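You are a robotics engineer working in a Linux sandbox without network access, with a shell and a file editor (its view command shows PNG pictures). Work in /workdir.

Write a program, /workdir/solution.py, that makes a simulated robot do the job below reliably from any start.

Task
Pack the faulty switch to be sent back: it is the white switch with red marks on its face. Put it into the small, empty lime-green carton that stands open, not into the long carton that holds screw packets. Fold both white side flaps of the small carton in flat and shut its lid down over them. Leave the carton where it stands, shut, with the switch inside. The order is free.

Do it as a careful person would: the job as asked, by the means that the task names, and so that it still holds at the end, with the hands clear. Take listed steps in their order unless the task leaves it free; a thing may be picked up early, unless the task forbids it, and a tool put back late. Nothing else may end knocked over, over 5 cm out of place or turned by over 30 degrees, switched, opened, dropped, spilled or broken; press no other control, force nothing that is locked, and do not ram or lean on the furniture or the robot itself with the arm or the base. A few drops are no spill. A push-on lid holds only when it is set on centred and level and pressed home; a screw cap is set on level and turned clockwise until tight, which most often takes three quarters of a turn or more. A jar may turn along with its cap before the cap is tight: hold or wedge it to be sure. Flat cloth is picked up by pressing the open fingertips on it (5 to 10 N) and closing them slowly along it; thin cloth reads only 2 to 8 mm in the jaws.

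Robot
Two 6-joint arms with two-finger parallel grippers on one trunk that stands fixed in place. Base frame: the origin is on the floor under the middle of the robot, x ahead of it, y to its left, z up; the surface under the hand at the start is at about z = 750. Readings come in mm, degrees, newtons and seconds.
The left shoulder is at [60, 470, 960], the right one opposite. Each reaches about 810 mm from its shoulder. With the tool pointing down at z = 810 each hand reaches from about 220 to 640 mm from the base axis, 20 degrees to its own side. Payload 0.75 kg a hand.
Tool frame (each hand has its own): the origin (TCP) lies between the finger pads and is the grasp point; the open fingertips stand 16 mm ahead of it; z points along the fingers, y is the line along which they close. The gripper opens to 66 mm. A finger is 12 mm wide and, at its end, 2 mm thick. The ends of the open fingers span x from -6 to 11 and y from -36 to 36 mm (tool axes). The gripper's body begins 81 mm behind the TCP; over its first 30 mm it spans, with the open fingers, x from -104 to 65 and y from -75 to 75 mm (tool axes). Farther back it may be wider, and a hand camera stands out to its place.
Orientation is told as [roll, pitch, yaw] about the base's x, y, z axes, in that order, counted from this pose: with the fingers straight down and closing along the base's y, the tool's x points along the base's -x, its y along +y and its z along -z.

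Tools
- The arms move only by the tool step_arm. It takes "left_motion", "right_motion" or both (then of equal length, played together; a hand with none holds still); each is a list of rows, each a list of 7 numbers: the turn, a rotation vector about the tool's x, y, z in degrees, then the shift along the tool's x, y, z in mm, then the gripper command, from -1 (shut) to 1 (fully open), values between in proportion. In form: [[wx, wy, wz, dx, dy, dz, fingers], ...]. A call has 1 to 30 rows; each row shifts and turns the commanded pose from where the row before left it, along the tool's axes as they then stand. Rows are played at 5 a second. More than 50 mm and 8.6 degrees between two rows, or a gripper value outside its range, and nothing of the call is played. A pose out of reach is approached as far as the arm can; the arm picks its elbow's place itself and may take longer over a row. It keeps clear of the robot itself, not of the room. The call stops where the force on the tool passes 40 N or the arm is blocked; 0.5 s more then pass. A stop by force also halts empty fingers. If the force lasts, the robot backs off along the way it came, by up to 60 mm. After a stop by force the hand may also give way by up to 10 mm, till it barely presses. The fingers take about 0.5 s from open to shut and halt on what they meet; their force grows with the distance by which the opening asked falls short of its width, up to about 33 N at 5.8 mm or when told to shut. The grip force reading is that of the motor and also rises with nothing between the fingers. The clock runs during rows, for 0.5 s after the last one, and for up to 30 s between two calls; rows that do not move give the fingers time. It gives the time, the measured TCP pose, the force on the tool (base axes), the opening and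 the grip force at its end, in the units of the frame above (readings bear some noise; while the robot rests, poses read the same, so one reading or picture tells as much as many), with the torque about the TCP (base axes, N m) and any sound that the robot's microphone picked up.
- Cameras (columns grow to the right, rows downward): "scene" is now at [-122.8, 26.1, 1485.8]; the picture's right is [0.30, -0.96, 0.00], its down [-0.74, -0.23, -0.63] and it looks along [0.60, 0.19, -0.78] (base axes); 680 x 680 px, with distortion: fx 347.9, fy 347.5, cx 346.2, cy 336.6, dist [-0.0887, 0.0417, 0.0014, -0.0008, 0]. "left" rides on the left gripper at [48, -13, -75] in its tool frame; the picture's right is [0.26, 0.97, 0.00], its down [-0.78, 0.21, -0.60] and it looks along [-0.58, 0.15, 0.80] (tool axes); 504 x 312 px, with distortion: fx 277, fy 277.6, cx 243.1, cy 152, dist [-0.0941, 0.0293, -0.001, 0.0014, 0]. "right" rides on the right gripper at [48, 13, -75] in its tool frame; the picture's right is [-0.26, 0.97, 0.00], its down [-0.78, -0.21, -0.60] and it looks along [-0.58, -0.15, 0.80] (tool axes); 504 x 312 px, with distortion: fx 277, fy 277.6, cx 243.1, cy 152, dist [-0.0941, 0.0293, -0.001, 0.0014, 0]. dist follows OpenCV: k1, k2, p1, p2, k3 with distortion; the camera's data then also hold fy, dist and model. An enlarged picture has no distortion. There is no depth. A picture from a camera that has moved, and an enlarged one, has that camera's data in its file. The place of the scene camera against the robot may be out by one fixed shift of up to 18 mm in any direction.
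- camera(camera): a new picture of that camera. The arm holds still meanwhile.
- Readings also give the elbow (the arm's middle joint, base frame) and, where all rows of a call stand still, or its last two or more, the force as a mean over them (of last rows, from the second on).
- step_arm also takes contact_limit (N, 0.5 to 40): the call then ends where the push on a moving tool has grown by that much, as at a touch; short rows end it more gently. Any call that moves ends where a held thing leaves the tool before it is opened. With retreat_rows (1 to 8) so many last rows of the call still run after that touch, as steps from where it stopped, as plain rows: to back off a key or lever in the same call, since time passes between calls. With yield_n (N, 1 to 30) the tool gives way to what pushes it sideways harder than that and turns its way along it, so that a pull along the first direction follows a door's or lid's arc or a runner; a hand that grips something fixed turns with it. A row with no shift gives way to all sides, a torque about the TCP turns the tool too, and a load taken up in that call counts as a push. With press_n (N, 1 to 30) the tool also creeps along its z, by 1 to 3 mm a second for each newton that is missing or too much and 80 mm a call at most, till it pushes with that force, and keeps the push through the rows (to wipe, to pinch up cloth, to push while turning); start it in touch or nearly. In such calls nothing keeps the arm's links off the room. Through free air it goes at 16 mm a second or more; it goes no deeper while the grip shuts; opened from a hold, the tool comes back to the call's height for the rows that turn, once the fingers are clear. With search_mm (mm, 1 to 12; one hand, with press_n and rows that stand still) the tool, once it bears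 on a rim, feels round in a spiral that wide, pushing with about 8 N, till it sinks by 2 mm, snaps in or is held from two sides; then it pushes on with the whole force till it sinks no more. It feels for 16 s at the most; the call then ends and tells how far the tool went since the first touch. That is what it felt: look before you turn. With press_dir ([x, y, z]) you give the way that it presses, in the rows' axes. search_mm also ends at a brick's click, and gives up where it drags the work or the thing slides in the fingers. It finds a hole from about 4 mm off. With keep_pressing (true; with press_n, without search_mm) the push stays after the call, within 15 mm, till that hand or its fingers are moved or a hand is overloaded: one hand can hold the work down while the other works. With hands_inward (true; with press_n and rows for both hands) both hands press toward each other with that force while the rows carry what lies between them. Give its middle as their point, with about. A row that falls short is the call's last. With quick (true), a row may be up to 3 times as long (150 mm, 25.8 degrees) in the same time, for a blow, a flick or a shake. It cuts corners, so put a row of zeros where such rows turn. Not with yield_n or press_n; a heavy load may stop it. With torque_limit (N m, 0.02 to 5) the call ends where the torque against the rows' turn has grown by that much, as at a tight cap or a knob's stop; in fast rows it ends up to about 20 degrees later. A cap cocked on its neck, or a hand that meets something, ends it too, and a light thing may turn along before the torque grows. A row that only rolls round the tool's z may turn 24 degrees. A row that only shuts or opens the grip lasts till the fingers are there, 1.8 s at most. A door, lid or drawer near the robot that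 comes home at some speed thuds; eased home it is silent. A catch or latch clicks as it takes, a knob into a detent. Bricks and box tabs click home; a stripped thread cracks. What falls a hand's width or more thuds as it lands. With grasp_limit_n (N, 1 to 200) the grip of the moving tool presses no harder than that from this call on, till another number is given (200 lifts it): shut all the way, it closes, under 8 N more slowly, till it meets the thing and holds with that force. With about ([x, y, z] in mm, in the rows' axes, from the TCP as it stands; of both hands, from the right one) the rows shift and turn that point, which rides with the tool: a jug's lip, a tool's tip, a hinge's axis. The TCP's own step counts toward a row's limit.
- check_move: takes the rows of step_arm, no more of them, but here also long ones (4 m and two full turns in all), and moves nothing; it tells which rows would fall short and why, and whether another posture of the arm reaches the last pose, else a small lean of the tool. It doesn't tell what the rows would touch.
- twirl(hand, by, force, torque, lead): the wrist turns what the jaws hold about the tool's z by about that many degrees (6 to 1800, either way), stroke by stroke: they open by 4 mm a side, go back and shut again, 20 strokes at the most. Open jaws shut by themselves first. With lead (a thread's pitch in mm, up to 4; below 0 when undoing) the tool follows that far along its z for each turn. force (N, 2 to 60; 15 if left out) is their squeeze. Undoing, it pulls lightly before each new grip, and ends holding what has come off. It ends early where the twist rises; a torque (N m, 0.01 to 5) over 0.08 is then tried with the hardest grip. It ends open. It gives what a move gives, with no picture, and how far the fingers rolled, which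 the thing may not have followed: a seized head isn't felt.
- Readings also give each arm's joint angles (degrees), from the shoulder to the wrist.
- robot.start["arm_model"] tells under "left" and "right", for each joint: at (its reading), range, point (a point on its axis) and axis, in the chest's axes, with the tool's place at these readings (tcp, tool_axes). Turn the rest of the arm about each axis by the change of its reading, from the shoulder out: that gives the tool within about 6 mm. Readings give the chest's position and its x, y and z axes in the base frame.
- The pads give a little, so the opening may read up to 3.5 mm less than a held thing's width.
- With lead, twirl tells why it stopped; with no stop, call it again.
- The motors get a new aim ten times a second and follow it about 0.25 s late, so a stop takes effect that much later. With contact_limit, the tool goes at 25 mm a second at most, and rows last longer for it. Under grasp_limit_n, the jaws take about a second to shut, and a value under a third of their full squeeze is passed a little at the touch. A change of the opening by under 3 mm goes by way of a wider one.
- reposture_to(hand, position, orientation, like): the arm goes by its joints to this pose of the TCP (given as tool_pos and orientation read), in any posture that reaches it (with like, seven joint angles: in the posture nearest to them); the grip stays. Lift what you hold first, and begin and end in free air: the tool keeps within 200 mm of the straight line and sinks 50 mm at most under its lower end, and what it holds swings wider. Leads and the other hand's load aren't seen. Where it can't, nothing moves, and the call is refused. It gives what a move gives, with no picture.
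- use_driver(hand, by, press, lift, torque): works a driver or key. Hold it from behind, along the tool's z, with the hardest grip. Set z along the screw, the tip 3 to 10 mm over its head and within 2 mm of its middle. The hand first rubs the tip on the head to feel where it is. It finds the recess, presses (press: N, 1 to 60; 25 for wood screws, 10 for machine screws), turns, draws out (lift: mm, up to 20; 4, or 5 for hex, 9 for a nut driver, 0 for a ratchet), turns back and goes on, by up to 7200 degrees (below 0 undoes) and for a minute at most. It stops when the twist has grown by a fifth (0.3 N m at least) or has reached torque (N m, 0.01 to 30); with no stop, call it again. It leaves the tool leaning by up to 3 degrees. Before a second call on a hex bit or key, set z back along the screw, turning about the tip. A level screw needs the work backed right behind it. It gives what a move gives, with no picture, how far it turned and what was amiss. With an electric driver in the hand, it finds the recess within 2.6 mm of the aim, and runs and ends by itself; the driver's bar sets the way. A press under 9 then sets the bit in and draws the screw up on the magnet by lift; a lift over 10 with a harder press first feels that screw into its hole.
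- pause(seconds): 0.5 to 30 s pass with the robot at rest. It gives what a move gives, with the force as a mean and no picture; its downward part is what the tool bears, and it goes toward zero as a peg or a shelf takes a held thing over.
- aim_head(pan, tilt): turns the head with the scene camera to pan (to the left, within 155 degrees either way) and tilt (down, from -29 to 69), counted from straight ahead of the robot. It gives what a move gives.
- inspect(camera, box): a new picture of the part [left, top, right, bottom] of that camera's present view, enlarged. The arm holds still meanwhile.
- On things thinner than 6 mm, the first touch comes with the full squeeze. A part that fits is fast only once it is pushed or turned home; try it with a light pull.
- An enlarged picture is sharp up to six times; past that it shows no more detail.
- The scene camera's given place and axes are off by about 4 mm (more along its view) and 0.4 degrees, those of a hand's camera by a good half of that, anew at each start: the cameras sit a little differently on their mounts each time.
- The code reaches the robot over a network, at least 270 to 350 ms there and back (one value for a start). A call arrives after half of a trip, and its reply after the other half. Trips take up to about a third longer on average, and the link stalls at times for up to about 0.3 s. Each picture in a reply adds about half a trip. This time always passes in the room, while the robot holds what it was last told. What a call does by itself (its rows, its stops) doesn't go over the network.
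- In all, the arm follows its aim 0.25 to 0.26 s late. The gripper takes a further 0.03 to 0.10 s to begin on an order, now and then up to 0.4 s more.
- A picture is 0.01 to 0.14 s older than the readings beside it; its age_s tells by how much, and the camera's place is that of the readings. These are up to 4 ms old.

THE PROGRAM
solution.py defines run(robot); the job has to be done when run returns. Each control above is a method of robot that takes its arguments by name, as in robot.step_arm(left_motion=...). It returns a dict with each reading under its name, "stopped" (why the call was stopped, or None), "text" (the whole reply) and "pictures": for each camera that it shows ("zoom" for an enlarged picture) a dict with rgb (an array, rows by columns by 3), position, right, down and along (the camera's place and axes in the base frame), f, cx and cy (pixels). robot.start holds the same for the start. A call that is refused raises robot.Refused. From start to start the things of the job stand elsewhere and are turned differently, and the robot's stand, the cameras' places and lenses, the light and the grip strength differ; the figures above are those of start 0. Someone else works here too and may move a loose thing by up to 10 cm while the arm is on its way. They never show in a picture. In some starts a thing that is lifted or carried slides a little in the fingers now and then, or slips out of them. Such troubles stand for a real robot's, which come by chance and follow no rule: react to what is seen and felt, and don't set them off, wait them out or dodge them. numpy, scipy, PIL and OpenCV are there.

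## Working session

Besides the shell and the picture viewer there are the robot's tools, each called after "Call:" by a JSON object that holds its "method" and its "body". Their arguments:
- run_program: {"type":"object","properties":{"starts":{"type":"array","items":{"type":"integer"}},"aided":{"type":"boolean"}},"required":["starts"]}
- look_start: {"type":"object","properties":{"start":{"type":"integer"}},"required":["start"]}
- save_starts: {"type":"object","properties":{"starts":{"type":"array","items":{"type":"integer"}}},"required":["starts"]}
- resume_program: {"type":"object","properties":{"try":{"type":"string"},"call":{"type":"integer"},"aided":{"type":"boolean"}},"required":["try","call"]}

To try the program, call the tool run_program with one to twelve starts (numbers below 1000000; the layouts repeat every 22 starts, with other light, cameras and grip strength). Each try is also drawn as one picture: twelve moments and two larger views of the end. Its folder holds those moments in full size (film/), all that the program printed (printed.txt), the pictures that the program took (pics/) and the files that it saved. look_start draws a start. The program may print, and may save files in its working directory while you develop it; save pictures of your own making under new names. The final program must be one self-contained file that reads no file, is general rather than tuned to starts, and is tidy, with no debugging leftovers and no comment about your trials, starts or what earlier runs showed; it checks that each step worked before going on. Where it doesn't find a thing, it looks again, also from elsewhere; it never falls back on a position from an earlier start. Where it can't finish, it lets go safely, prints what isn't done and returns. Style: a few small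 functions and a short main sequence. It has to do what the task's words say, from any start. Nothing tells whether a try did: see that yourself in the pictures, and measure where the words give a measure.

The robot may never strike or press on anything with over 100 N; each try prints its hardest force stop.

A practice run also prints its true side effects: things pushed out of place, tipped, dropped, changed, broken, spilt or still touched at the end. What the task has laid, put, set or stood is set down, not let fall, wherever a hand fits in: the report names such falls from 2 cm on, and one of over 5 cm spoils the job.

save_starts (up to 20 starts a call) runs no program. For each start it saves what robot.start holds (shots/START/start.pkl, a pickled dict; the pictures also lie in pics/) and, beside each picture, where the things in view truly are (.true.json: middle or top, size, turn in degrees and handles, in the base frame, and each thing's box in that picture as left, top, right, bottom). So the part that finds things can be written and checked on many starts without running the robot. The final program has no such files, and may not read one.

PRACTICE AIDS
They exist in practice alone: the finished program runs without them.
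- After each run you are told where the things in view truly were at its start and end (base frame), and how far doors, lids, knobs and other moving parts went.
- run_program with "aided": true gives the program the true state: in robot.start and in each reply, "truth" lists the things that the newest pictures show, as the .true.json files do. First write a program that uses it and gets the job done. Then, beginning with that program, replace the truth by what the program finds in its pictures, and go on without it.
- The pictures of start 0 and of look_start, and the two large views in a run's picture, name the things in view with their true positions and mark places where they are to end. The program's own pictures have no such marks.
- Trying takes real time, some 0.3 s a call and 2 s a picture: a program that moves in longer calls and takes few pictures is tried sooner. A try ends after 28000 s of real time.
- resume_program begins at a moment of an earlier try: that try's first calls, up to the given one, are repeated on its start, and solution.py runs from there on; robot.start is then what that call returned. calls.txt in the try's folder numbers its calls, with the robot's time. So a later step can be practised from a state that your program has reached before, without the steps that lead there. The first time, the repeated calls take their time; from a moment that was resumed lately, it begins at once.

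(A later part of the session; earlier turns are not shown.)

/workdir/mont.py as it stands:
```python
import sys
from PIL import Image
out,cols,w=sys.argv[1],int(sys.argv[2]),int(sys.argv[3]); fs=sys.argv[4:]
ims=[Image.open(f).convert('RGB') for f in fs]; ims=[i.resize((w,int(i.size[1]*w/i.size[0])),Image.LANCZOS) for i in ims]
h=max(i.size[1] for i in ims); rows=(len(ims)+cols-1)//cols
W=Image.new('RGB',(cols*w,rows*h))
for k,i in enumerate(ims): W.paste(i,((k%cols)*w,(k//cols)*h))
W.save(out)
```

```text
truly, at the start (base frame, mm): red-crossed returned switch middle [420.0, -26.0, 758.0], turned 83.0 degrees; small lime carton middle [284.0, 105.0, 782.0], turned -101.0 degrees; small lime carton left flap middle [313.0, 222.0, 838.0], turned to 130.0 degrees (shut 0.0, open 175.0); small lime carton right flap middle [268.0, -14.0, 838.0], turned to 130.0 degrees (shut 0.0, open 175.0); small lime carton lid middle [389.0, 85.0, 870.0], turned to 130.2 degrees (shut 0.0, open 170.0); piano switch rocker middle [420.0, -26.0, 769.0], turned to 0.0 degrees (shut 0.0, open 10.0); blue bottle cap middle [345.0, 411.0, 758.0], turned -90.0 degrees; clear wrapper middle [549.0, 264.0, 756.0], its own corners [[491.0, 238.0, 756.0], [597.0, 223.0, 753.0], [607.0, 289.0, 760.0], [502.0, 307.0, 753.0]], 100% lying open; clear wrapper middle [554.0, 166.0, 755.0], its own corners [[495.0, 186.0, 753.0], [565.0, 104.0, 753.0], [614.0, 150.0, 755.0], [546.0, 227.0, 757.0]], 98% lying open; green card scrap middle [510.0, -16.0, 753.0], its own corners [[481.0, 0.0, 753.0], [516.0, -49.0, 753.0], [539.0, -32.0, 752.0], [504.0, 16.0, 754.0]], 100% lying open; clear wrapper middle [583.0, 360.0, 757.0], its own corners [[529.0, 375.0, 755.0], [583.0, 305.0, 755.0], [638.0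, 345.0, 762.0], [585.0, 415.0, 758.0]], 100% lying open; clear wrapper middle [534.0, -125.0, 754.0], its own corners [[563.0, -182.0, 752.0], [580.0, -83.0, 752.0], [510.0, -67.0, 755.0], [485.0, -164.0, 752.0]], 98% lying open; small brown card middle [635.0, 350.0, 753.0], its own corners [[488.0, 246.0, 753.0], [788.0, 255.0, 752.0], [781.0, 455.0, 752.0], [482.0, 446.0, 752.0]], 100% lying open; clear wrapper middle [660.0, 258.0, 756.0], its own corners [[646.0, 198.0, 755.0], [718.0, 253.0, 756.0], [672.0, 316.0, 767.0], [603.0, 268.0, 754.0]], 98% lying open; clear wrapper middle [598.0, 61.0, 755.0], its own corners [[552.0, 36.0, 752.0], [626.0, 18.0, 764.0], [645.0, 82.0, 752.0], [567.0, 105.0, 754.0]], 95% lying open; clear wrapper middle [672.0, 168.0, 756.0], its own corners [[660.0, 110.0, 766.0], [734.0, 168.0, 759.0], [682.0, 227.0, 753.0], [612.0, 170.0, 752.0]], 100% lying open
truly, at the end (base frame, mm): small lime carton middle [284.0, 116.0, 782.0], turned -101.0 degrees; small lime carton left flap middle [303.0, 180.0, 813.0], turned to 0.0 degrees (shut 0.0, open 175.0); small lime carton right flap middle [278.0, 49.0, 813.0], turned to 0.0 degrees (shut 0.0, open 175.0); small lime carton lid middle [277.0, 117.0, 815.0], turned to -0.0 degrees (shut 0.0, open 170.0); blue bottle cap middle [345.0, 411.0, 758.0], turned -90.0 degrees; blanking plate middle [454.0, -526.0, 768.0], turned 180.0 degrees; spare phone middle [314.0, -568.0, 755.0], turned -82.0 degrees; blanking plate middle [518.0, -515.0, 782.0], turned -97.0 degrees; blanking plate middle [503.0, -523.0, 766.0], turned 37.0 degrees; blanking plate middle [505.0, -550.0, 765.0], turned -180.0 degrees; earbud case lid middle [399.0, -668.0, 774.0], turned to -0.0 degrees (shut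 0.0, open 100.0); green bottle cap middle [491.0, -588.0, 762.0], turned -90.0 degrees; blanking plate middle [542.0, -511.0, 764.0], turned -97.0 degrees; earbud case middle [399.0, -667.0, 760.0], turned -42.0 degrees; fennel sachet middle [504.0, -589.0, 754.0], its own corners [[464.0, -554.0, 754.0], [464.0, -624.0, 754.0], [545.0, -624.0, 754.0], [545.0, -554.0, 754.0]], 100% lying open; blanking plate middle [576.0, -539.0, 774.0], turned 152.0 degrees
truly, parts that move: small lime carton left flap turns from 0 (shut) to 175 (open) degrees: 130 at the start, -0 to 130.1 on the way, 0 at the end; small lime carton right flap turns from 0 (shut) to 175 (open) degrees: 130 at the start, -0 to 130.2 on the way, 0 at the end; small lime carton lid turns from 0 (shut) to 170 (open) degrees: 130.2 at the start, -0 to 130.8 on the way, -0 at the end; piano switch rocker turns from 0 (shut) to 10 (open) degrees: 0 at the start, 0 to 0 on the way, 0 at the end; earbud case lid turns from 0 (shut) to 100 (open) degrees: -0 at the start, -0 to -0 on the way, -0 at the end; piano switch rocker turns from 0 (shut) to 10 (open) degrees: 0 at the start, 0 to 0 on the way, 0 at the end; red tester power switch turns from -7 (shut) to 7 (open) degrees: -7 at the start, -7 to -7 on the way, -7 at the end; piano switch rocker turns from 0 (shut) to 10 (open) degrees: 0 at the start, 0 to 0 on the way, 0 at the end
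Done: the switch is in the carton, with the flaps folded in and the lid shut.

start 107618: the program ran to its end; ended at 296 s after 129 calls; force stops 0; side effects: none; picture: runs/041_start107618/film.png
truly, at the start (base frame, mm): red-crossed returned switch middle [349.0, -99.0, 758.0], turned -120.0 degrees; small lime carton middle [300.0, 152.0, 782.0], turned -86.0 degrees; small lime carton left flap middle [299.0, 272.0, 838.0], turned to 130.0 degrees (shut 0.0, open 175.0); small lime carton right flap middle [315.0, 33.0, 838.0], turned to 130.0 degrees (shut 0.0, open 175.0); small lime carton lid middle [406.0, 159.0, 870.0], turned to 130.2 degrees (shut 0.0, open 170.0); piano switch rocker middle [349.0, -99.0, 769.0], turned to 0.0 degrees (shut 0.0, open 10.0); green card scrap middle [460.0, 34.0, 753.0], its own corners [[431.0, 50.0, 753.0], [466.0, 1.0, 753.0], [489.0, 18.0, 752.0], [454.0, 66.0, 754.0]], 100% lying open; clear wrapper middle [484.0, -75.0, 754.0], its own corners [[513.0, -132.0, 752.0], [530.0, -33.0, 752.0], [460.0, -17.0, 755.0], [435.0, -114.0, 752.0]], 98% lying open; blue bottle cap middle [295.0, 407.0, 758.0], turned -90.0 degrees; clear wrapper middle [548.0, 111.0, 755.0], its own corners [[502.0, 86.0, 752.0], [576.0, 68.0, 764.0], [595.0, 132.0, 752.0], [517.0, 155.0, 754.0]], 95% lying open; clear wrapper middle [499.0, 314.0, 756.0], its own corners [[441.0, 288.0, 756.0], [547.0, 273.0, 753.0], [557.0, 339.0, 760.0], [452.0, 357.0, 753.0]], 100% lying open; clear wrapper middle [504.0, 216.0, 755.0], its own corners [[445.0, 236.0, 753.0], [515.0, 154.0, 753.0], [564.0, 200.0, 755.0], [496.0, 278.0, 757.0]], 98% lying open; piano switch rocker middle [609.0, 34.0, 771.0], turned to 0.0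 degrees (shut 0.0, open 10.0); clear wrapper middle [533.0, 410.0, 757.0], its own corners [[479.0, 425.0, 755.0], [533.0, 355.0, 755.0], [588.0, 395.0, 762.0], [535.0, 465.0, 758.0]], 100% lying open; wrapped piano switch middle [609.0, 34.0, 761.0], turned -35.0 degrees; piano switch rocker middle [617.0, -96.0, 771.0], turned to 0.0 degrees (shut 0.0, open 10.0)
truly, at the end (base frame, mm): red-crossed returned switch middle [291.0, 173.0, 760.0], turned 4.0 degrees; small lime carton middle [299.0, 151.0, 782.0], turned -86.0 degrees; small lime carton left flap middle [301.0, 218.0, 813.0], turned to 0.0 degrees (shut 0.0, open 175.0); small lime carton right flap middle [311.0, 86.0, 813.0], turned to 0.0 degrees (shut 0.0, open 175.0); small lime carton lid middle [292.0, 151.0, 815.0], turned to -0.0 degrees (shut 0.0, open 170.0); blanking plate middle [404.0, -476.0, 768.0], turned 180.0 degrees; blanking plate middle [468.0, -465.0, 782.0], turned -97.0 degrees; blue bottle cap middle [295.0, 407.0, 758.0], turned -90.0 degrees; earbud case lid middle [349.0, -618.0, 774.0], turned to -0.0 degrees (shut 0.0, open 100.0); blanking plate middle [453.0, -473.0, 766.0], turned 37.0 degrees; green bottle cap middle [441.0, -538.0, 762.0], turned -90.0 degrees; blanking plate middle [455.0, -500.0, 765.0], turned -180.0 degrees; spare phone middle [264.0, -518.0, 755.0], turned -82.0 degrees; earbud case middle [349.0, -617.0, 760.0], turned -42.0 degrees; fennel sachet middle [455.0, -539.0, 754.0], its own corners [[414.0, -504.0, 754.0], [414.0, -574.0, 754.0], [495.0, -574.0, 754.0], [495.0, -504.0, 754.0]], 100% lying open; blanking plate middle [492.0, -461.0, 764.0], turned -97.0 degrees
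truly, parts that move: small lime carton left flap turns from 0 (shut) to 175 (open) degrees: 130 at the start, -0 to 130.2 on the way, 0 at the end; small lime carton right flap turns from 0 (shut) to 175 (open) degrees: 130 at the start, -0 to 130 on the way, 0 at the end; small lime carton lid turns from 0 (shut) to 170 (open) degrees: 130.2 at the start, -0 to 130.8 on the way, -0 at the end; piano switch rocker turns from 0 (shut) to 10 (open) degrees: 0 at the start, 0 to 0 on the way, 0 at the end; piano switch rocker turns from 0 (shut) to 10 (open) degrees: 0 at the start, 0 to 0 on the way, 0 at the end; piano switch rocker turns from 0 (shut) to 10 (open) degrees: 0 at the start, 0 to 0 on the way, 0 at the end; earbud case lid turns from 0 (shut) to 100 (open) degrees: -0 at the start, -0 to -0 on the way, -0 at the end; piano switch rocker turns from 0 (shut) to 10 (open) degrees: 0 at the start, 0 to 0 on the way, 0 at the end
Done: the switch is in the carton, with the flaps folded in and the lid shut.

start 825080: the program ran to its end; ended at 317 s after 165 calls; force stops 0; side effects: none; picture: runs/041_start825080/film.png
truly, at the start (base frame, mm): red-crossed returned switch middle [447.0, -154.0, 758.0], turned -169.0 degrees; small lime carton middle [355.0, 253.0, 782.0], turned -39.0 degrees; small lime carton left flap middle [266.0, 334.0, 838.0], turned to 130.0 degrees (shut 0.0, open 175.0); small lime carton right flap middle [452.0, 183.0, 838.0], turned to 130.0 degrees (shut 0.0, open 175.0); small lime carton lid middle [422.0, 336.0, 870.0], turned to 130.2 degrees (shut 0.0, open 170.0); blanking plate middle [454.0, -526.0, 768.0], turned 180.0 degrees; blanking plate middle [518.0, -515.0, 782.0], turned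 -97.0 degrees; blanking plate middle [503.0, -523.0, 766.0], turned 37.0 degrees; blanking plate middle [506.0, -550.0, 765.0], turned -180.0 degrees; spare phone middle [314.0, -568.0, 755.0], turned -82.0 degrees; blanking plate middle [542.0, -511.0, 764.0], turned -96.0 degrees; green bottle cap middle [491.0, -588.0, 762.0], turned -90.0 degrees; fennel sachet middle [505.0, -589.0, 754.0], its own corners [[464.0, -554.0, 754.0], [464.0, -624.0, 754.0], [545.0, -624.0, 754.0], [545.0, -554.0, 754.0]], 100% lying open; blanking plate middle [576.0, -539.0, 774.0], turned 152.0 degrees; earbud case lid middle [399.0, -668.0, 774.0], turned to -0.0 degrees (shut 0.0, open 100.0); socket insert middle [571.0, -528.0, 760.0], turned 7.0 degrees
truly, at the end (base frame, mm): red-crossed returned switch middle [353.0, 251.0, 760.0], turned -129.0 degrees; small lime carton middle [350.0, 256.0, 782.0], turned -39.0 degrees; small lime carton left flap middle [302.0, 304.0, 813.0], turned to 0.0 degrees (shut 0.0, open 175.0); small lime carton right flap middle [405.0, 219.0, 813.0], turned to 0.0 degrees (shut 0.0, open 175.0); small lime carton lid middle [345.0, 251.0, 815.0], turned to -0.0 degrees (shut 0.0, open 170.0); blue bottle cap middle [345.0, 431.0, 758.0], turned -90.0 degrees; blanking plate middle [454.0, -526.0, 768.0], turned 180.0 degrees; spare phone middle [314.0, -568.0, 755.0], turned -82.0 degrees; blanking plate middle [518.0, -515.0, 782.0], turned -97.0 degrees; blanking plate middle [503.0, -523.0, 766.0], turned 37.0 degrees; blanking plate middle [506.0, -550.0, 765.0], turned -180.0 degrees; earbud case lid middle [399.0, -668.0, 774.0], turned to -0.0 degrees (shut 0.0, open 100.0); green bottle cap middle [491.0, -588.0, 762.0], turned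 -90.0 degrees; piano switch rocker middle [353.0, 251.0, 771.0], turned to 0.0 degrees (shut 0.0, open 10.0); blanking plate middle [542.0, -511.0, 764.0], turned -96.0 degrees; earbud case middle [399.0, -666.0, 760.0], turned -42.0 degrees
truly, parts that move: small lime carton left flap turns from 0 (shut) to 175 (open) degrees: 130 at the start, -0 to 130.1 on the way, 0 at the end; small lime carton right flap turns from 0 (shut) to 175 (open) degrees: 130 at the start, -0 to 130.2 on the way, 0 at the end; small lime carton lid turns from 0 (shut) to 170 (open) degrees: 130.2 at the start, -0 to 130.9 on the way, -0 at the end; earbud case lid turns from 0 (shut) to 100 (open) degrees: -0 at the start, -0 to -0 on the way, -0 at the end; piano switch rocker turns from 0 (shut) to 10 (open) degrees: 0 at the start, 0 to 0 on the way, 0 at the end; piano switch rocker turns from 0 (shut) to 10 (open) degrees: 0 at the start, 0 to 0 on the way, 0 at the end; piano switch rocker turns from 0 (shut) to 10 (open) degrees: 0 at the start, 0 to 0 on the way, 0 at the end; red tester power switch turns from -7 (shut) to 7 (open) degrees: -7 at the start, -7 to -7 on the way, -7 at the end
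Done: the switch is in the carton, with the flaps folded in and the lid shut.
```

```bash
cd /workdir && for s in 200265 760040; do ls runs/041_start$s/pics | grep png | tr '\n' ' '; echo; done; cat runs/041_start942944/calls.txt | tail -50 | cut -c1-200 | tr '\n' ';'; ls runs/041_start942944 runs/041_start942944/pics | grep -v json | tr '\n' ' '
```

```text
000_left.png 000_right.png 000_scene.png 005_scene.png 006_zoom.png 009_right.png 012_right.png 015_right.png 018_zoom.png 021_left.png 024_left.png 027_left.png 030_zoom.png 031_zoom.png 032_zoom.png 035_right.png 037_right.png 056_zoom.png 077_right.png 082_zoom.png 083_zoom.png 085_zoom.png 109_zoom.png 110_zoom.png 115_zoom.png 135_zoom.png 136_zoom.png 140_zoom.png 142_scene.png 167_zoom.png 
000_left.png 000_right.png 000_scene.png 005_scene.png 006_zoom.png 009_right.png 012_right.png 015_right.png 018_zoom.png 020_left.png 023_left.png 025_left.png 028_zoom.png 029_zoom.png 030_zoom.png 031_zoom.png 032_zoom.png 035_right.png 037_right.png 040_right.png 042_right.png 057_zoom.png 072_right.png 076_zoom.png 077_zoom.png 080_zoom.png 101_zoom.png 102_zoom.png 108_zoom.png 128_zoom.png 129_zoom.png 134_zoom.png 158_zoom.png 
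74 158.2 s inspect;75 160.4 s inspect;76 167.1 s step_arm;77 167.4 s inspect;78 170.2 s step_arm;79 172.0 s step_arm;80 173.8 s step_arm;81 175.6 s step_arm;82 177.4 s step_arm;83 179.2 s step_arm;84 180.6 s step_arm;85 181.6 s step_arm;86 182.6 s step_arm;87 183.6 s step_arm;88 184.6 s step_arm;89 185.6 s step_arm;90 186.6 s step_arm;91 187.6 s step_arm;92 188.6 s step_arm;93 189.7 s step_arm;94 192.1 s step_arm;95 196.1 s step_arm;96 196.4 s inspect;97 198.3 s inspect;98 204.7 s step_arm;99 205.9 s step_arm;100 207.1 s step_arm;101 208.3 s step_arm;102 208.6 s inspect;103 211.2 s step_arm;104 213.0 s step_arm;105 214.8 s step_arm;106 216.6 s step_arm;107 218.4 s step_arm;108 220.2 s step_arm;109 222.0 s step_arm;110 223.9 s step_arm;111 225.8 s step_arm;112 227.4 s step_arm;113 228.6 s step_arm;114 229.6 s step_arm;115 230.6 s step_arm;116 231.6 s step_arm;117 232.6 s step_arm;118 233.6 s step_arm;119 234.6 s step_arm;120 235.6 s step_arm;121 238.1 s step_arm;122 241.7 s step_arm;123 242.0 s inspect;runs/041_start942944: calls.txt film film.png pics printed.txt solution.py  runs/041_start942944/pics: 000_left.png 000_right.png 000_scene.png 005_scene.png 006_zoom.png 009_right.png 012_right.png 015_right.png 018_zoom.png 021_left.png 024_left.png 027_left.png 030_zoom.png 031_zoom.png 032_zoom.png 033_zoom.png 037_right.png 039_right.png 055_zoom.png 073_right.png 077_zoom.png 078_zoom.png 082_zoom.png 095_zoom.png 096_zoom.png 099_zoom.png 121_zoom.png 122_zoom.png 128_zoom.png 152_zoom.png 
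```

View /workdir/runs/041_start942944/film.png

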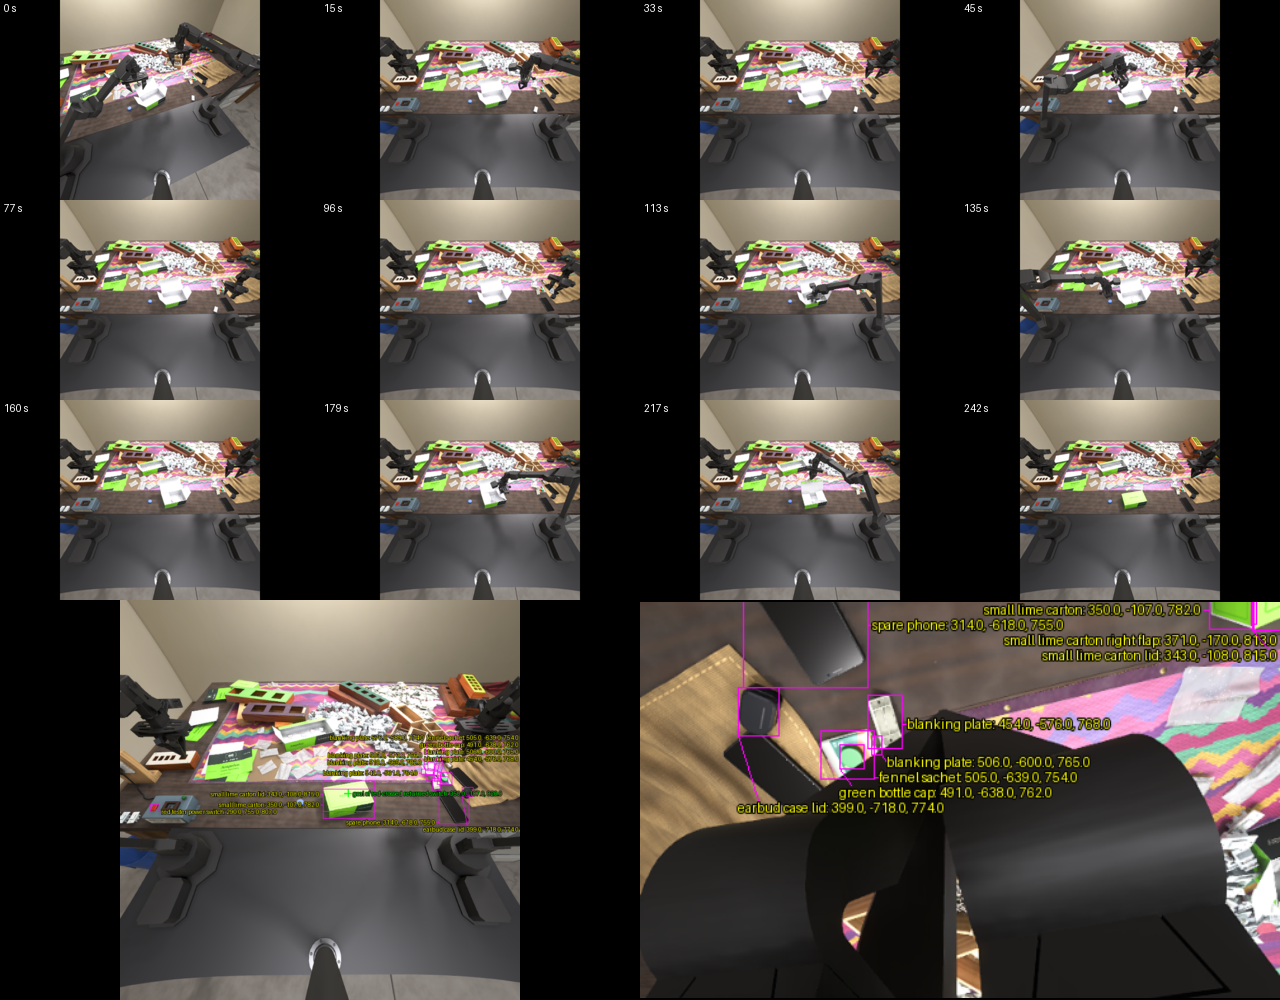

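```bash
cd /workdir && sed -n 58,76p runs/041_start942944/calls.txt | tr '\n' ';'; python3 mont.py /tmp/m.png 3 430 runs/041_start942944/pics/082_zoom.png runs/041_start942944/pics/095_zoom.png runs/041_start942944/pics/152_zoom.png runs/041_start200265/pics/077_right.png runs/041_start200265/pics/135_zoom.png runs/041_start200265/pics/167_zoom.png runs/041_start760040/pics/072_right.png runs/041_start760040/pics/128_zoom.png runs/041_start760040/pics/158_zoom.png
```

```text
58 127.7 s step_arm;59 128.0 s inspect;60 128.8 s inspect;61 134.6 s step_arm;62 135.8 s step_arm;63 136.1 s inspect;64 138.7 s step_arm;65 140.5 s step_arm;66 142.3 s step_arm;67 144.2 s step_arm;68 146.1 s step_arm;69 147.9 s step_arm;70 149.3 s step_arm;71 150.8 s step_arm;72 153.2 s step_arm;73 157.8 s step_arm;74 158.2 s inspect;75 160.4 s inspect;76 167.1 s step_arm;
```

View /tmp/m.png

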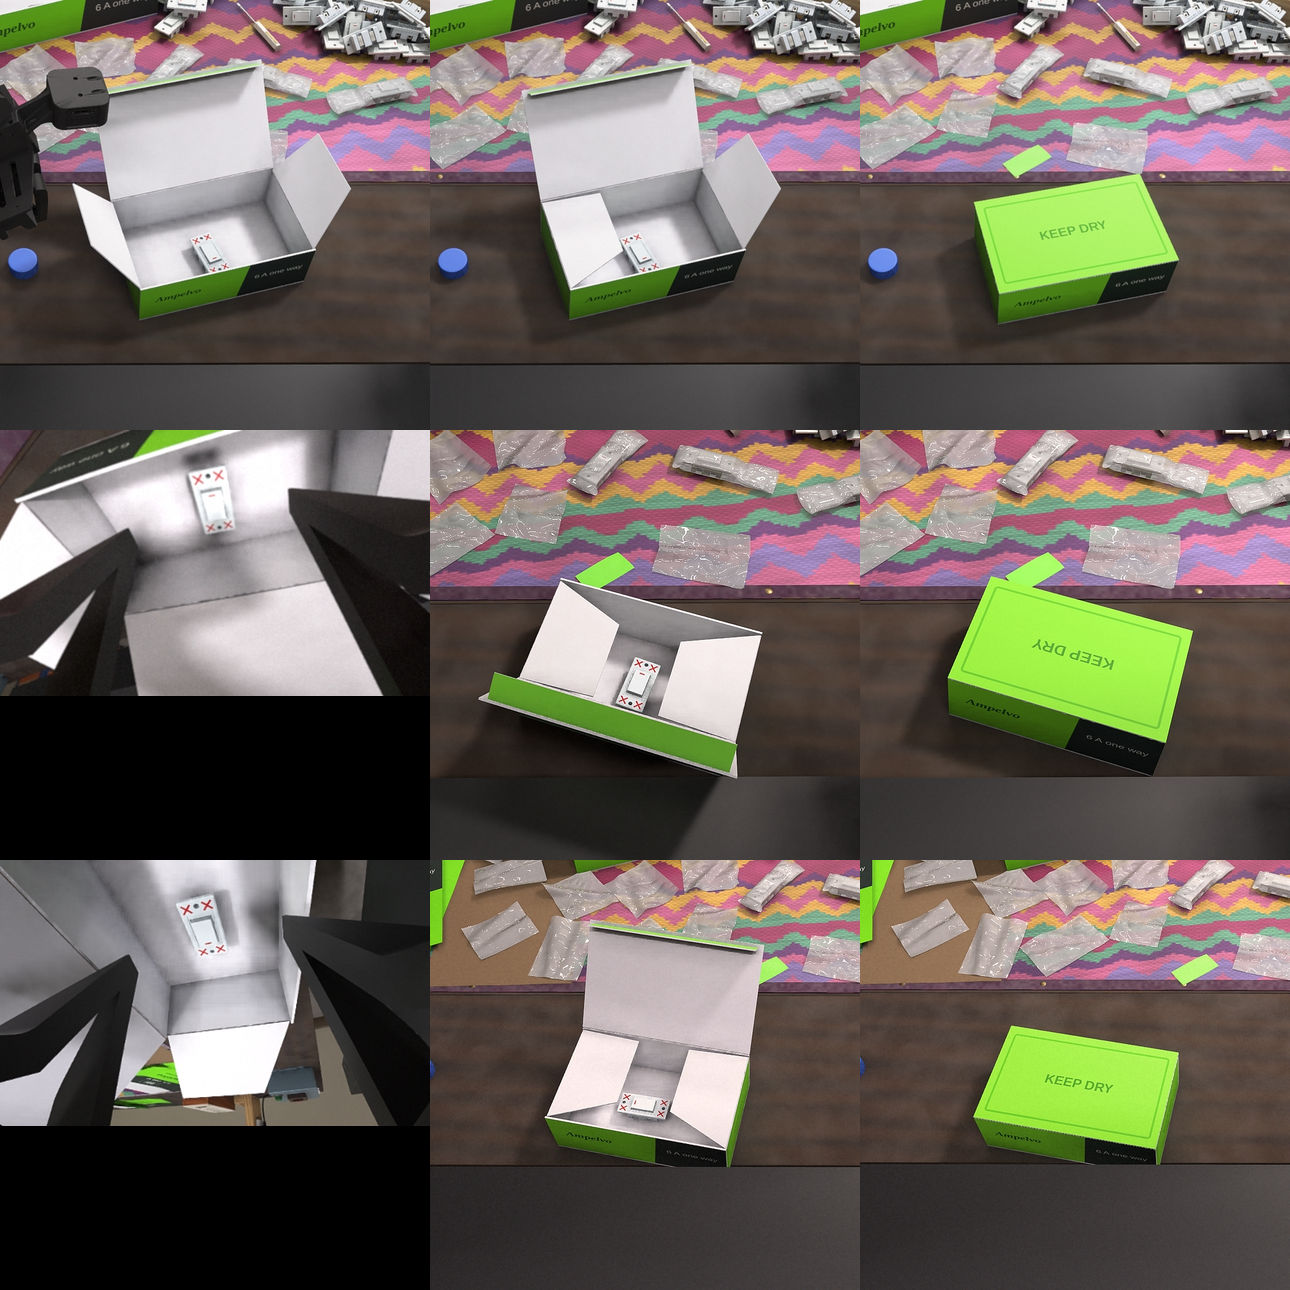

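```bash
cd /workdir && cat > solution.py <<'EOF'
def run(robot):
    r = robot.start
    print({k: r[k] for k in r if k.startswith("left") or k in ("time", "stopped")})
    print([(t["name"], t.get("now"), t.get("centre")) for t in r.get("truth", []) if "lime" in t["name"]])
EOF
```

```text
(no output)
```

Call:
{"method": "resume_program", "body": {"try": "runs/041_start942944", "call": 70, "aided": true}}

```text
start 942944: the program ran to its end; ended at 149 s after 0 calls; force stops 0; side effects: empty carton left flap does not stay where it was left; picture: runs/042_start942944/film.png
truly, at the start (base frame, mm): red-crossed returned switch middle [254.0, -483.0, 758.0], turned -30.0 degrees; small lime carton middle [360.0, -111.0, 782.0], turned -75.0 degrees; small lime carton left flap middle [336.0, 7.0, 838.0], turned to 130.0 degrees (shut 0.0, open 175.0); small lime carton right flap middle [398.0, -225.0, 838.0], turned to 130.0 degrees (shut 0.0, open 175.0); small lime carton lid middle [463.0, -83.0, 870.0], turned to 130.2 degrees (shut 0.0, open 170.0); blue bottle cap middle [345.0, 111.0, 758.0], turned -90.0 degrees; clear wrapper middle [554.0, 117.0, 755.0], its own corners [[495.0, 136.0, 753.0], [565.0, 54.0, 753.0], [614.0, 100.0, 755.0], [546.0, 178.0, 757.0]], 98% lying open; clear wrapper middle [534.0, -175.0, 754.0], its own corners [[563.0, -232.0, 752.0], [580.0, -133.0, 752.0], [510.0, -117.0, 755.0], [485.0, -213.0, 752.0]], 98% lying open; piano switch rocker middle [254.0, -483.0, 769.0], turned to 0.0 degrees (shut 0.0, open 10.0); clear wrapper middle [549.0, 214.0, 756.0], its own corners [[491.0, 188.0, 756.0], [597.0, 173.0, 753.0], [607.0, 239.0, 760.0], [502.0, 257.0, 753.0]], 100% lying open
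truly, at the end (base frame, mm): red-crossed returned switch middle [351.0, -109.0, 760.0], turned -158.0 degrees; small lime carton middle [359.0, -105.0, 782.0], turned -75.0 degrees; small lime carton left flap middle [348.0, -38.0, 817.0], turned to 7.7 degrees (shut 0.0, open 175.0); small lime carton right flap middle [396.0, -219.0, 838.0], turned to 130.2 degrees (shut 0.0, open 175.0); small lime carton lid middle [462.0, -77.0, 870.0], turned to 130.5 degrees (shut 0.0, open 170.0); piano switch rocker middle [351.0, -109.0, 771.0], turned to 0.0 degrees (shut 0.0, open 10.0); blue bottle cap middle [345.0, 111.0, 758.0], turned -90.0 degrees; clear wrapper middle [534.0, -175.0, 754.0], its own corners [[563.0, -232.0, 752.0], [580.0, -133.0, 752.0], [510.0, -117.0, 755.0], [485.0, -213.0, 752.0]], 98% lying open; clear wrapper middle [554.0, 117.0, 755.0], its own corners [[495.0, 136.0, 753.0], [565.0, 54.0, 753.0], [614.0, 100.0, 755.0], [546.0, 178.0, 757.0]], 98% lying open; clear switch sleeve middle [675.0, -77.0, 761.0], its own corners [[614.0, -61.0, 762.0], [712.0, -129.0, 757.0], [736.0, -95.0, 757.0], [639.0, -26.0, 762.0]], 85% lying open; clear wrapper middle [549.0, 214.0, 756.0], its own corners [[491.0, 188.0, 756.0], [597.0, 173.0, 753.0], [607.0, 239.0, 760.0], [502.0, 257.0, 753.0]], 100% lying open; blanking plate middle [454.0, -576.0, 768.0], turned 180.0 degrees; spare phone middle [314.0, -618.0, 755.0], turned -82.0 degrees; blanking plate middle [518.0, -565.0, 782.0], turned -97.0 degrees; wrapped piano switch middle [667.0, -196.0, 761.0], turned -110.0 degrees; clear switch sleeve middle [660.0, -214.0, 761.0], its own corners [[660.0, -152.0, 762.0], [620.0, -265.0, 759.0], [658.0, -279.0, 759.0], [700.0, -166.0, 762.0]], 84%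 lying open
truly, parts that move: small lime carton left flap turns from 0 (shut) to 175 (open) degrees: 130 at the start, 7.7 to 130.1 on the way, 7.7 at the end; small lime carton right flap turns from 0 (shut) to 175 (open) degrees: 130 at the start, 130 to 130.2 on the way, 130.2 at the end; small lime carton lid turns from 0 (shut) to 170 (open) degrees: 130.2 at the start, 130.2 to 130.5 on the way, 130.5 at the end; piano switch rocker turns from 0 (shut) to 10 (open) degrees: 0 at the start, 0 to 0 on the way, 0 at the end; earbud case lid turns from 0 (shut) to 100 (open) degrees: -0 at the start, -0 to -0 on the way, -0 at the end; piano switch rocker turns from 0 (shut) to 10 (open) degrees: 0 at the start, 0 to 0 on the way, 0 at the end; piano switch rocker turns from 0 (shut) to 10 (open) degrees: 0 at the start, 0 to 0 on the way, 0 at the end; piano switch rocker turns from 0 (shut) to 10 (open) degrees: 0 at the start, 0 to 0 on the way, 0 at the end
{'stopped': None, 'time': 149.3, 'left_tool_pos': [340.6, -58.7, 838.4], 'left_orientation': [-0.5, -3.9, -76.2], 'left_ft_force': [-14.9, 29.8, -0.8], 'left_wrist_torque': [-0.34, -0.12, -0.02], 'left_finger_gap': 0.0, 'left_finger_force': 26.4, 'left_joint angles': [61.6, 58.7, 0.0, 36.5, 1.5, 81.2, -14.9], 'left_elbow': [197.2, 217.2, 1065.0], "left joints allow a turn about the tool's z of": [160.0, -190.0]}
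[('small lime carton', None, [359.0, -105.0, 782.0]), ('small lime carton left flap', 8.1, [348.0, -38.0, 818.0]), ('small lime carton right flap', 130.2, [396.0, -219.0, 838.0]), ('small lime carton lid', 130.5, [462.0, -77.0, 870.0])]
```

```bash
cd /workdir && cp final_v11.py solution.py
```

```text
(no output)
```

```bash
cd /workdir && cmp solution.py final_v11.py && grep -H "Setback\|Not done" runs/0{1[5-9],2[0-8],41}_*/printed.txt | cut -c1-170; ls -d runs/0{1[5-9],2[0-8],41}_* | wc -l
```

```text
runs/015_start34/printed.txt:Setback: the right arm was held back
runs/016_start46/printed.txt:Setback: the right arm was held back
runs/017_start39/printed.txt:Setback: the lid does not lie flat
runs/017_start39/printed.txt:Setback: the lid does not lie flat
runs/017_start39/printed.txt:Setback: the carton has been moved
runs/017_start39/printed.txt:Not done: the lid is not folded flat, and the carton is not shut.
runs/017_start45/printed.txt:Setback: the carton has been moved
runs/017_start46/printed.txt:Setback: the right arm was stopped in row 1 (right hand): the force on the tool passed its limit at 53 N (the readings are from after the sto
runs/017_start46/printed.txt:Setback: the switch with the red marks was not found
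runs/018_start83/printed.txt:Setback: the lid does not lie flat
runs/018_start83/printed.txt:Setback: the carton has been moved
runs/018_start83/printed.txt:Setback: the carton has been moved
runs/018_start83/printed.txt:Not done: the lid is not folded flat, and the carton is not shut.
runs/019_start0/printed.txt:Setback: the switch has slipped out of the fingers
runs/019_start28/printed.txt:Setback: the switch has slipped out of the fingers
runs/019_start28/printed.txt:Setback: the switch with the red marks was not found
runs/019_start3/printed.txt:Setback: the switch has slipped out of the fingers
runs/019_start36/printed.txt:Setback: the switch has slipped out of the fingers
runs/019_start7/printed.txt:Setback: the switch has slipped out of the fingers
runs/019_start7/printed.txt:Setback: the switch with the red marks was not found
runs/019_start8/printed.txt:Setback: the switch has slipped out of the fingers
runs/019_start8/printed.txt:Setback: the switch is still not in the carton
runs/020_start28/printed.txt:Setback: the switch has slipped out of the fingers
runs/020_start41/printed.txt:Setback: the switch has slipped out of the fingers
runs/020_start41/printed.txt:Setback: the switch is no longer where it was
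runs/020_start7/printed.txt:Setback: the switch has slipped out of the fingers
runs/021_start3/printed.txt:Setback: the carton has been moved
runs/021_start3/printed.txt:Setback: the switch is no longer where it was
runs/021_start3/printed.txt:Setback: the fingers missed the first side flap
runs/021_start3/printed.txt:Setback: the small carton was not found
runs/021_start3/printed.txt:Setback: the small carton was not found
runs/021_start3/printed.txt:Not done: the first side flap is not folded flat, and the carton is not shut.
runs/021_start9/printed.txt:Setback: the carton has been moved
runs/021_start9/printed.txt:Setback: the switch is no longer where it was
runs/021_start9/printed.txt:Setback: the carton has been moved
runs/021_start9/printed.txt:Setback: the carton has been moved
runs/022_start91/printed.txt:Setback: the small carton was not found
runs/025_start118/printed.txt:Setback: the switch is no longer where it was
runs/025_start118/printed.txt:Setback: the switch is no longer where it was
runs/025_start118/printed.txt:Setback: the switch is no longer where it was
runs/025_start118/printed.txt:Setback: the switch is no longer where it was
runs/025_start118/printed.txt:Setback: the switch is no longer where it was
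runs/025_start118/printed.txt:Setback: the switch is no longer where it was
runs/025_start118/printed.txt:Not done: the switch is not in the carton, and the carton is not shut.
runs/025_start128/printed.txt:Setback: the left arm was stopped in row 5 (left hand): the held thing left the tool; the commanded pose is now the measured one
runs/027_start360169/printed.txt:Setback: the switch is no longer where it was
runs/027_start360169/printed.txt:Setback: the switch is no longer where it was
runs/028_start148122/printed.txt:Setback: the left arm was stopped in row 10 (left hand): the held thing left the tool; the commanded pose is now the measured one
runs/028_start148122/printed.txt:Setback: the switch is still not in the carton
runs/028_start148122/printed.txt:Setback: the switch is still not in the carton
runs/028_start148122/printed.txt:Setback: the switch is still not in the carton
runs/028_start148122/printed.txt:Setback: the switch is still not in the carton
runs/028_start148122/printed.txt:Setback: the switch is still not in the carton
runs/028_start148122/printed.txt:Not done: the switch is not in the carton, and the carton is not shut.
runs/041_start942944/printed.txt:Setback: the left arm was stopped in row 1 (left hand): the force on the tool passed its limit at 40 N (the readings are from after the s
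96
```

Call:
{"method": "run_program", "body": {"starts": [617435,105681,107380,584628,426481,228751,883269,88155,713714,778210,452653]}}

```text
start 617435: the program ran to its end; ended at 237 s after 119 calls; force stops 0; side effects: none; picture: runs/043_start617435/film.png
truly, at the start (base frame, mm): red-crossed returned switch middle [306.0, -291.0, 758.0], turned 66.0 degrees; small lime carton middle [320.0, -58.0, 782.0], turned 107.0 degrees; small lime carton left flap middle [349.0, -175.0, 838.0], turned to 130.0 degrees (shut 0.0, open 175.0); small lime carton right flap middle [278.0, 54.0, 838.0], turned to 130.0 degrees (shut 0.0, open 175.0); small lime carton lid middle [218.0, -90.0, 870.0], turned to 130.2 degrees (shut 0.0, open 170.0); green card scrap middle [460.0, -66.0, 753.0], its own corners [[431.0, -50.0, 753.0], [466.0, -98.0, 753.0], [489.0, -82.0, 752.0], [454.0, -34.0, 754.0]], 100% lying open; clear wrapper middle [504.0, 117.0, 755.0], its own corners [[445.0, 136.0, 753.0], [515.0, 54.0, 753.0], [564.0, 100.0, 755.0], [496.0, 178.0, 757.0]], 98% lying open; piano switch rocker middle [306.0, -291.0, 769.0], turned to 0.0 degrees (shut 0.0, open 10.0); blue bottle cap middle [295.0, 209.0, 758.0], turned -90.0 degrees; clear wrapper middle [548.0, 11.0, 755.0], its own corners [[502.0, -14.0, 752.0], [576.0, -32.0, 764.0], [595.0, 32.0, 752.0], [517.0, 55.0, 754.0]], 95% lying open; clear wrapper middle [499.0, 214.0, 756.0], its own corners [[441.0, 188.0, 756.0], [547.0, 173.0, 753.0], [557.0, 239.0, 760.0], [452.0, 257.0, 753.0]], 100% lying open; clear wrapper middle [484.0, -175.0, 754.0], its own corners [[513.0, -232.0, 752.0], [530.0, -133.0, 752.0], [460.0, -117.0, 755.0], [435.0, -213.0, 752.0]],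 98% lying open; piano switch rocker middle [609.0, -66.0, 771.0], turned to 0.0 degrees (shut 0.0, open 10.0); wrapped screw packet middle [566.0, -326.0, 757.0], its own corners [[584.0, -341.0, 757.0], [575.0, -304.0, 756.0], [547.0, -311.0, 757.0], [557.0, -348.0, 757.0]], 100% lying open; piano switch rocker middle [579.0, -377.0, 771.0], turned to 0.0 degrees (shut 0.0, open 10.0); wrapped piano switch middle [609.0, -66.0, 761.0], turned -35.0 degrees
truly, at the end (base frame, mm): red-crossed returned switch middle [324.0, -58.0, 760.0], turned -164.0 degrees; small lime carton middle [324.0, -60.0, 782.0], turned 107.0 degrees; small lime carton left flap middle [337.0, -125.0, 813.0], turned to 0.0 degrees (shut 0.0, open 175.0); small lime carton right flap middle [298.0, 2.0, 813.0], turned to 0.0 degrees (shut 0.0, open 175.0); small lime carton lid middle [331.0, -58.0, 815.0], turned to -0.0 degrees (shut 0.0, open 170.0); blanking plate middle [468.0, -565.0, 782.0], turned -97.0 degrees; blanking plate middle [404.0, -576.0, 768.0], turned 180.0 degrees; blanking plate middle [453.0, -573.0, 766.0], turned 37.0 degrees; blanking plate middle [456.0, -600.0, 765.0], turned -180.0 degrees; blanking plate middle [492.0, -561.0, 764.0], turned -96.0 degrees; spare phone middle [264.0, -618.0, 755.0], turned -82.0 degrees; green bottle cap middle [441.0, -638.0, 762.0], turned -90.0 degrees; blanking plate middle [526.0, -589.0, 774.0], turned 152.0 degrees; socket insert middle [521.0, -578.0, 760.0], turned 7.0 degrees; fennel sachet middle [455.0, -639.0, 754.0], its own corners [[414.0, -604.0, 754.0], [414.0, -674.0, 754.0], [495.0, -674.0, 754.0], [495.0, -604.0, 754.0]], 100% lying open; piano switch rocker middle [579.0, -377.0, 771.0], turned to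 0.0 degrees (shut 0.0, open 10.0)
truly, parts that move: small lime carton left flap turns from 0 (shut) to 175 (open) degrees: 130 at the start, -0 to 130.1 on the way, 0 at the end; small lime carton right flap turns from 0 (shut) to 175 (open) degrees: 130 at the start, -0 to 130.2 on the way, 0 at the end; small lime carton lid turns from 0 (shut) to 170 (open) degrees: 130.2 at the start, -0 to 130.8 on the way, -0 at the end; piano switch rocker turns from 0 (shut) to 10 (open) degrees: 0 at the start, 0 to 0 on the way, 0 at the end; piano switch rocker turns from 0 (shut) to 10 (open) degrees: 0 at the start, 0 to 0 on the way, 0 at the end; piano switch rocker turns from 0 (shut) to 10 (open) degrees: 0 at the start, 0 to 0 on the way, 0 at the end; piano switch rocker turns from 0 (shut) to 10 (open) degrees: 0 at the start, 0 to 0 on the way, 0 at the end; red tester power switch turns from -7 (shut) to 7 (open) degrees: -7 at the start, -7 to -7 on the way, -7 at the end
Done: the switch is in the carton, with the flaps folded in and the lid shut.

start 105681: the program ran to its end; ended at 262 s after 135 calls; force stops 0; side effects: none; picture: runs/043_start105681/film.png
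truly, at the start (base frame, mm): red-crossed returned switch middle [387.0, -189.0, 758.0], turned -110.0 degrees; small lime carton middle [322.0, 18.0, 782.0], turned 64.0 degrees; small lime carton left flap middle [263.0, -87.0, 838.0], turned to 130.0 degrees (shut 0.0, open 175.0); small lime carton right flap middle [369.0, 129.0, 838.0], turned to 130.0 degrees (shut 0.0, open 175.0); small lime carton lid middle [226.0, 65.0, 870.0], turned to 130.2 degrees (shut 0.0, open 170.0); piano switch rocker middle [387.0, -189.0, 769.0], turned to 0.0 degrees (shut 0.0, open 10.0); clear wrapper middle [534.0, -125.0, 754.0], its own corners [[563.0, -182.0, 752.0], [580.0, -83.0, 752.0], [510.0, -67.0, 755.0], [485.0, -163.0, 752.0]], 98% lying open; green card scrap middle [510.0, -16.0, 753.0], its own corners [[481.0, 0.0, 753.0], [516.0, -48.0, 753.0], [539.0, -32.0, 752.0], [504.0, 16.0, 754.0]], 100% lying open; clear wrapper middle [598.0, 61.0, 755.0], its own corners [[552.0, 36.0, 752.0], [626.0, 18.0, 764.0], [645.0, 82.0, 752.0], [567.0, 105.0, 754.0]], 95% lying open; piano switch rocker middle [667.0, -146.0, 771.0], turned to 0.0 degrees (shut 0.0, open 10.0); wrapped screw packet middle [616.0, -276.0, 757.0], its own corners [[634.0, -291.0, 757.0], [625.0, -254.0, 756.0], [597.0, -261.0, 757.0], [607.0, -298.0, 757.0]], 100% lying open; wrapped screw packet middle [649.0, -195.0, 757.0], its own corners [[643.0, -172.0, 756.0], [628.0, -208.0, 756.0], [655.0, -219.0, 757.0], [668.0, -183.0, 757.0]], 100% lying open; clear switch sleeve middle [660.0, -164.0, 761.0], its own corners [[660.0, -102.0, 762.0], [620.0, -215.0, 759.0], [658.0, -229.0, 759.0], [700.0, -116.0, 762.0]], 84% lying open; piano switch rocker middle [659.0, -16.0, 771.0], turned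 to 0.0 degrees (shut 0.0, open 10.0); wrapped piano switch middle [667.0, -146.0, 761.0], turned -110.0 degrees; wrapped piano switch middle [659.0, -16.0, 761.0], turned -35.0 degrees
truly, at the end (base frame, mm): red-crossed returned switch middle [325.0, 14.0, 760.0], turned 155.0 degrees; small lime carton middle [324.0, 17.0, 782.0], turned 64.0 degrees; small lime carton left flap middle [288.0, -40.0, 813.0], turned to 0.0 degrees (shut 0.0, open 175.0); small lime carton right flap middle [347.0, 80.0, 813.0], turned to 0.0 degrees (shut 0.0, open 175.0); small lime carton lid middle [330.0, 14.0, 815.0], turned to -0.0 degrees (shut 0.0, open 170.0); blue bottle cap middle [345.0, 396.0, 758.0], turned -90.0 degrees; blanking plate middle [454.0, -526.0, 768.0], turned 180.0 degrees; spare phone middle [314.0, -568.0, 755.0], turned -82.0 degrees; blanking plate middle [518.0, -515.0, 782.0], turned -97.0 degrees; blanking plate middle [503.0, -523.0, 766.0], turned 37.0 degrees; blanking plate middle [506.0, -550.0, 765.0], turned -180.0 degrees; earbud case lid middle [399.0, -668.0, 774.0], turned to -0.0 degrees (shut 0.0, open 100.0); green bottle cap middle [491.0, -588.0, 762.0], turned -90.0 degrees; blanking plate middle [542.0, -511.0, 764.0], turned -96.0 degrees; earbud case middle [399.0, -666.0, 760.0], turned -42.0 degrees; fennel sachet middle [505.0, -589.0, 754.0], its own corners [[464.0, -554.0, 754.0], [464.0, -624.0, 754.0], [545.0, -624.0, 754.0], [545.0, -554.0, 754.0]], 100% lying open
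truly, parts that move: small lime carton left flap turns from 0 (shut) to 175 (open) degrees: 130 at the start, -0 to 130.1 on the way, 0 at the end; small lime carton right flap turns from 0 (shut) to 175 (open) degrees: 130 at the start, -0 to 130.2 on the way, 0 at the end; small lime carton lid turns from 0 (shut) to 170 (open) degrees: 130.2 at the start, 0 to 130.8 on the way, -0 at the end; piano switch rocker turns from 0 (shut) to 10 (open) degrees: 0 at the start, 0 to 0 on the way, 0 at the end; piano switch rocker turns from 0 (shut) to 10 (open) degrees: 0 at the start, 0 to 0 on the way, 0 at the end; piano switch rocker turns from 0 (shut) to 10 (open) degrees: 0 at the start, 0 to 0 on the way, 0 at the end; earbud case lid turns from 0 (shut) to 100 (open) degrees: -0 at the start, -0 to -0 on the way, -0 at the end; piano switch rocker turns from 0 (shut) to 10 (open) degrees: 0 at the start, 0 to 0 on the way, 0 at the end
Done: the switch is in the carton, with the flaps folded in and the lid shut.

start 107380: the program ran to its end; ended at 265 s after 127 calls; force stops 0; side effects: none; picture: runs/043_start107380/film.png
truly, at the start (base frame, mm): red-crossed returned switch middle [377.0, -164.0, 758.0], turned 77.0 degrees; small lime carton middle [340.0, 50.0, 782.0], turned 112.0 degrees; small lime carton left flap middle [379.0, -64.0, 838.0], turned to 130.0 degrees (shut 0.0, open 175.0); small lime carton right flap middle [289.0, 159.0, 838.0], turned to 130.0 degrees (shut 0.0, open 175.0); small lime carton lid middle [241.0, 10.0, 870.0], turned to 130.2 degrees (shut 0.0, open 170.0); piano switch rocker middle [377.0, -164.0, 769.0], turned to 0.0 degrees (shut 0.0, open 10.0); blue bottle cap middle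 [395.0, 299.0, 758.0], turned -90.0 degrees; clear wrapper middle [604.0, 217.0, 755.0], its own corners [[545.0, 236.0, 753.0], [615.0, 154.0, 753.0], [664.0, 200.0, 755.0], [596.0, 278.0, 757.0]], 98% lying open; clear wrapper middle [584.0, -75.0, 754.0], its own corners [[613.0, -132.0, 752.0], [630.0, -33.0, 752.0], [560.0, -17.0, 755.0], [535.0, -113.0, 752.0]], 98% lying open; green card scrap middle [560.0, 34.0, 753.0], its own corners [[531.0, 50.0, 753.0], [566.0, 2.0, 753.0], [589.0, 18.0, 752.0], [554.0, 66.0, 754.0]], 100% lying open; clear wrapper middle [599.0, 314.0, 756.0], its own corners [[541.0, 288.0, 756.0], [647.0, 273.0, 753.0], [657.0, 339.0, 760.0], [552.0, 357.0, 753.0]], 100% lying open; clear wrapper middle [648.0, 111.0, 755.0], its own corners [[602.0, 86.0, 752.0], [676.0, 68.0, 764.0], [695.0, 132.0, 752.0], [617.0, 155.0, 754.0]], 95% lying open; clear wrapper middle [633.0, 411.0, 757.0], its own corners [[578.0, 425.0, 755.0], [633.0, 355.0, 755.0], [688.0, 395.0, 762.0], [635.0, 465.0, 758.0]], 100% lying open; wrapped screw packet middle [666.0, -226.0, 757.0], its own corners [[684.0, -241.0, 757.0], [675.0, -204.0, 756.0], [647.0, -211.0, 757.0], [657.0, -248.0, 757.0]], 100% lying open
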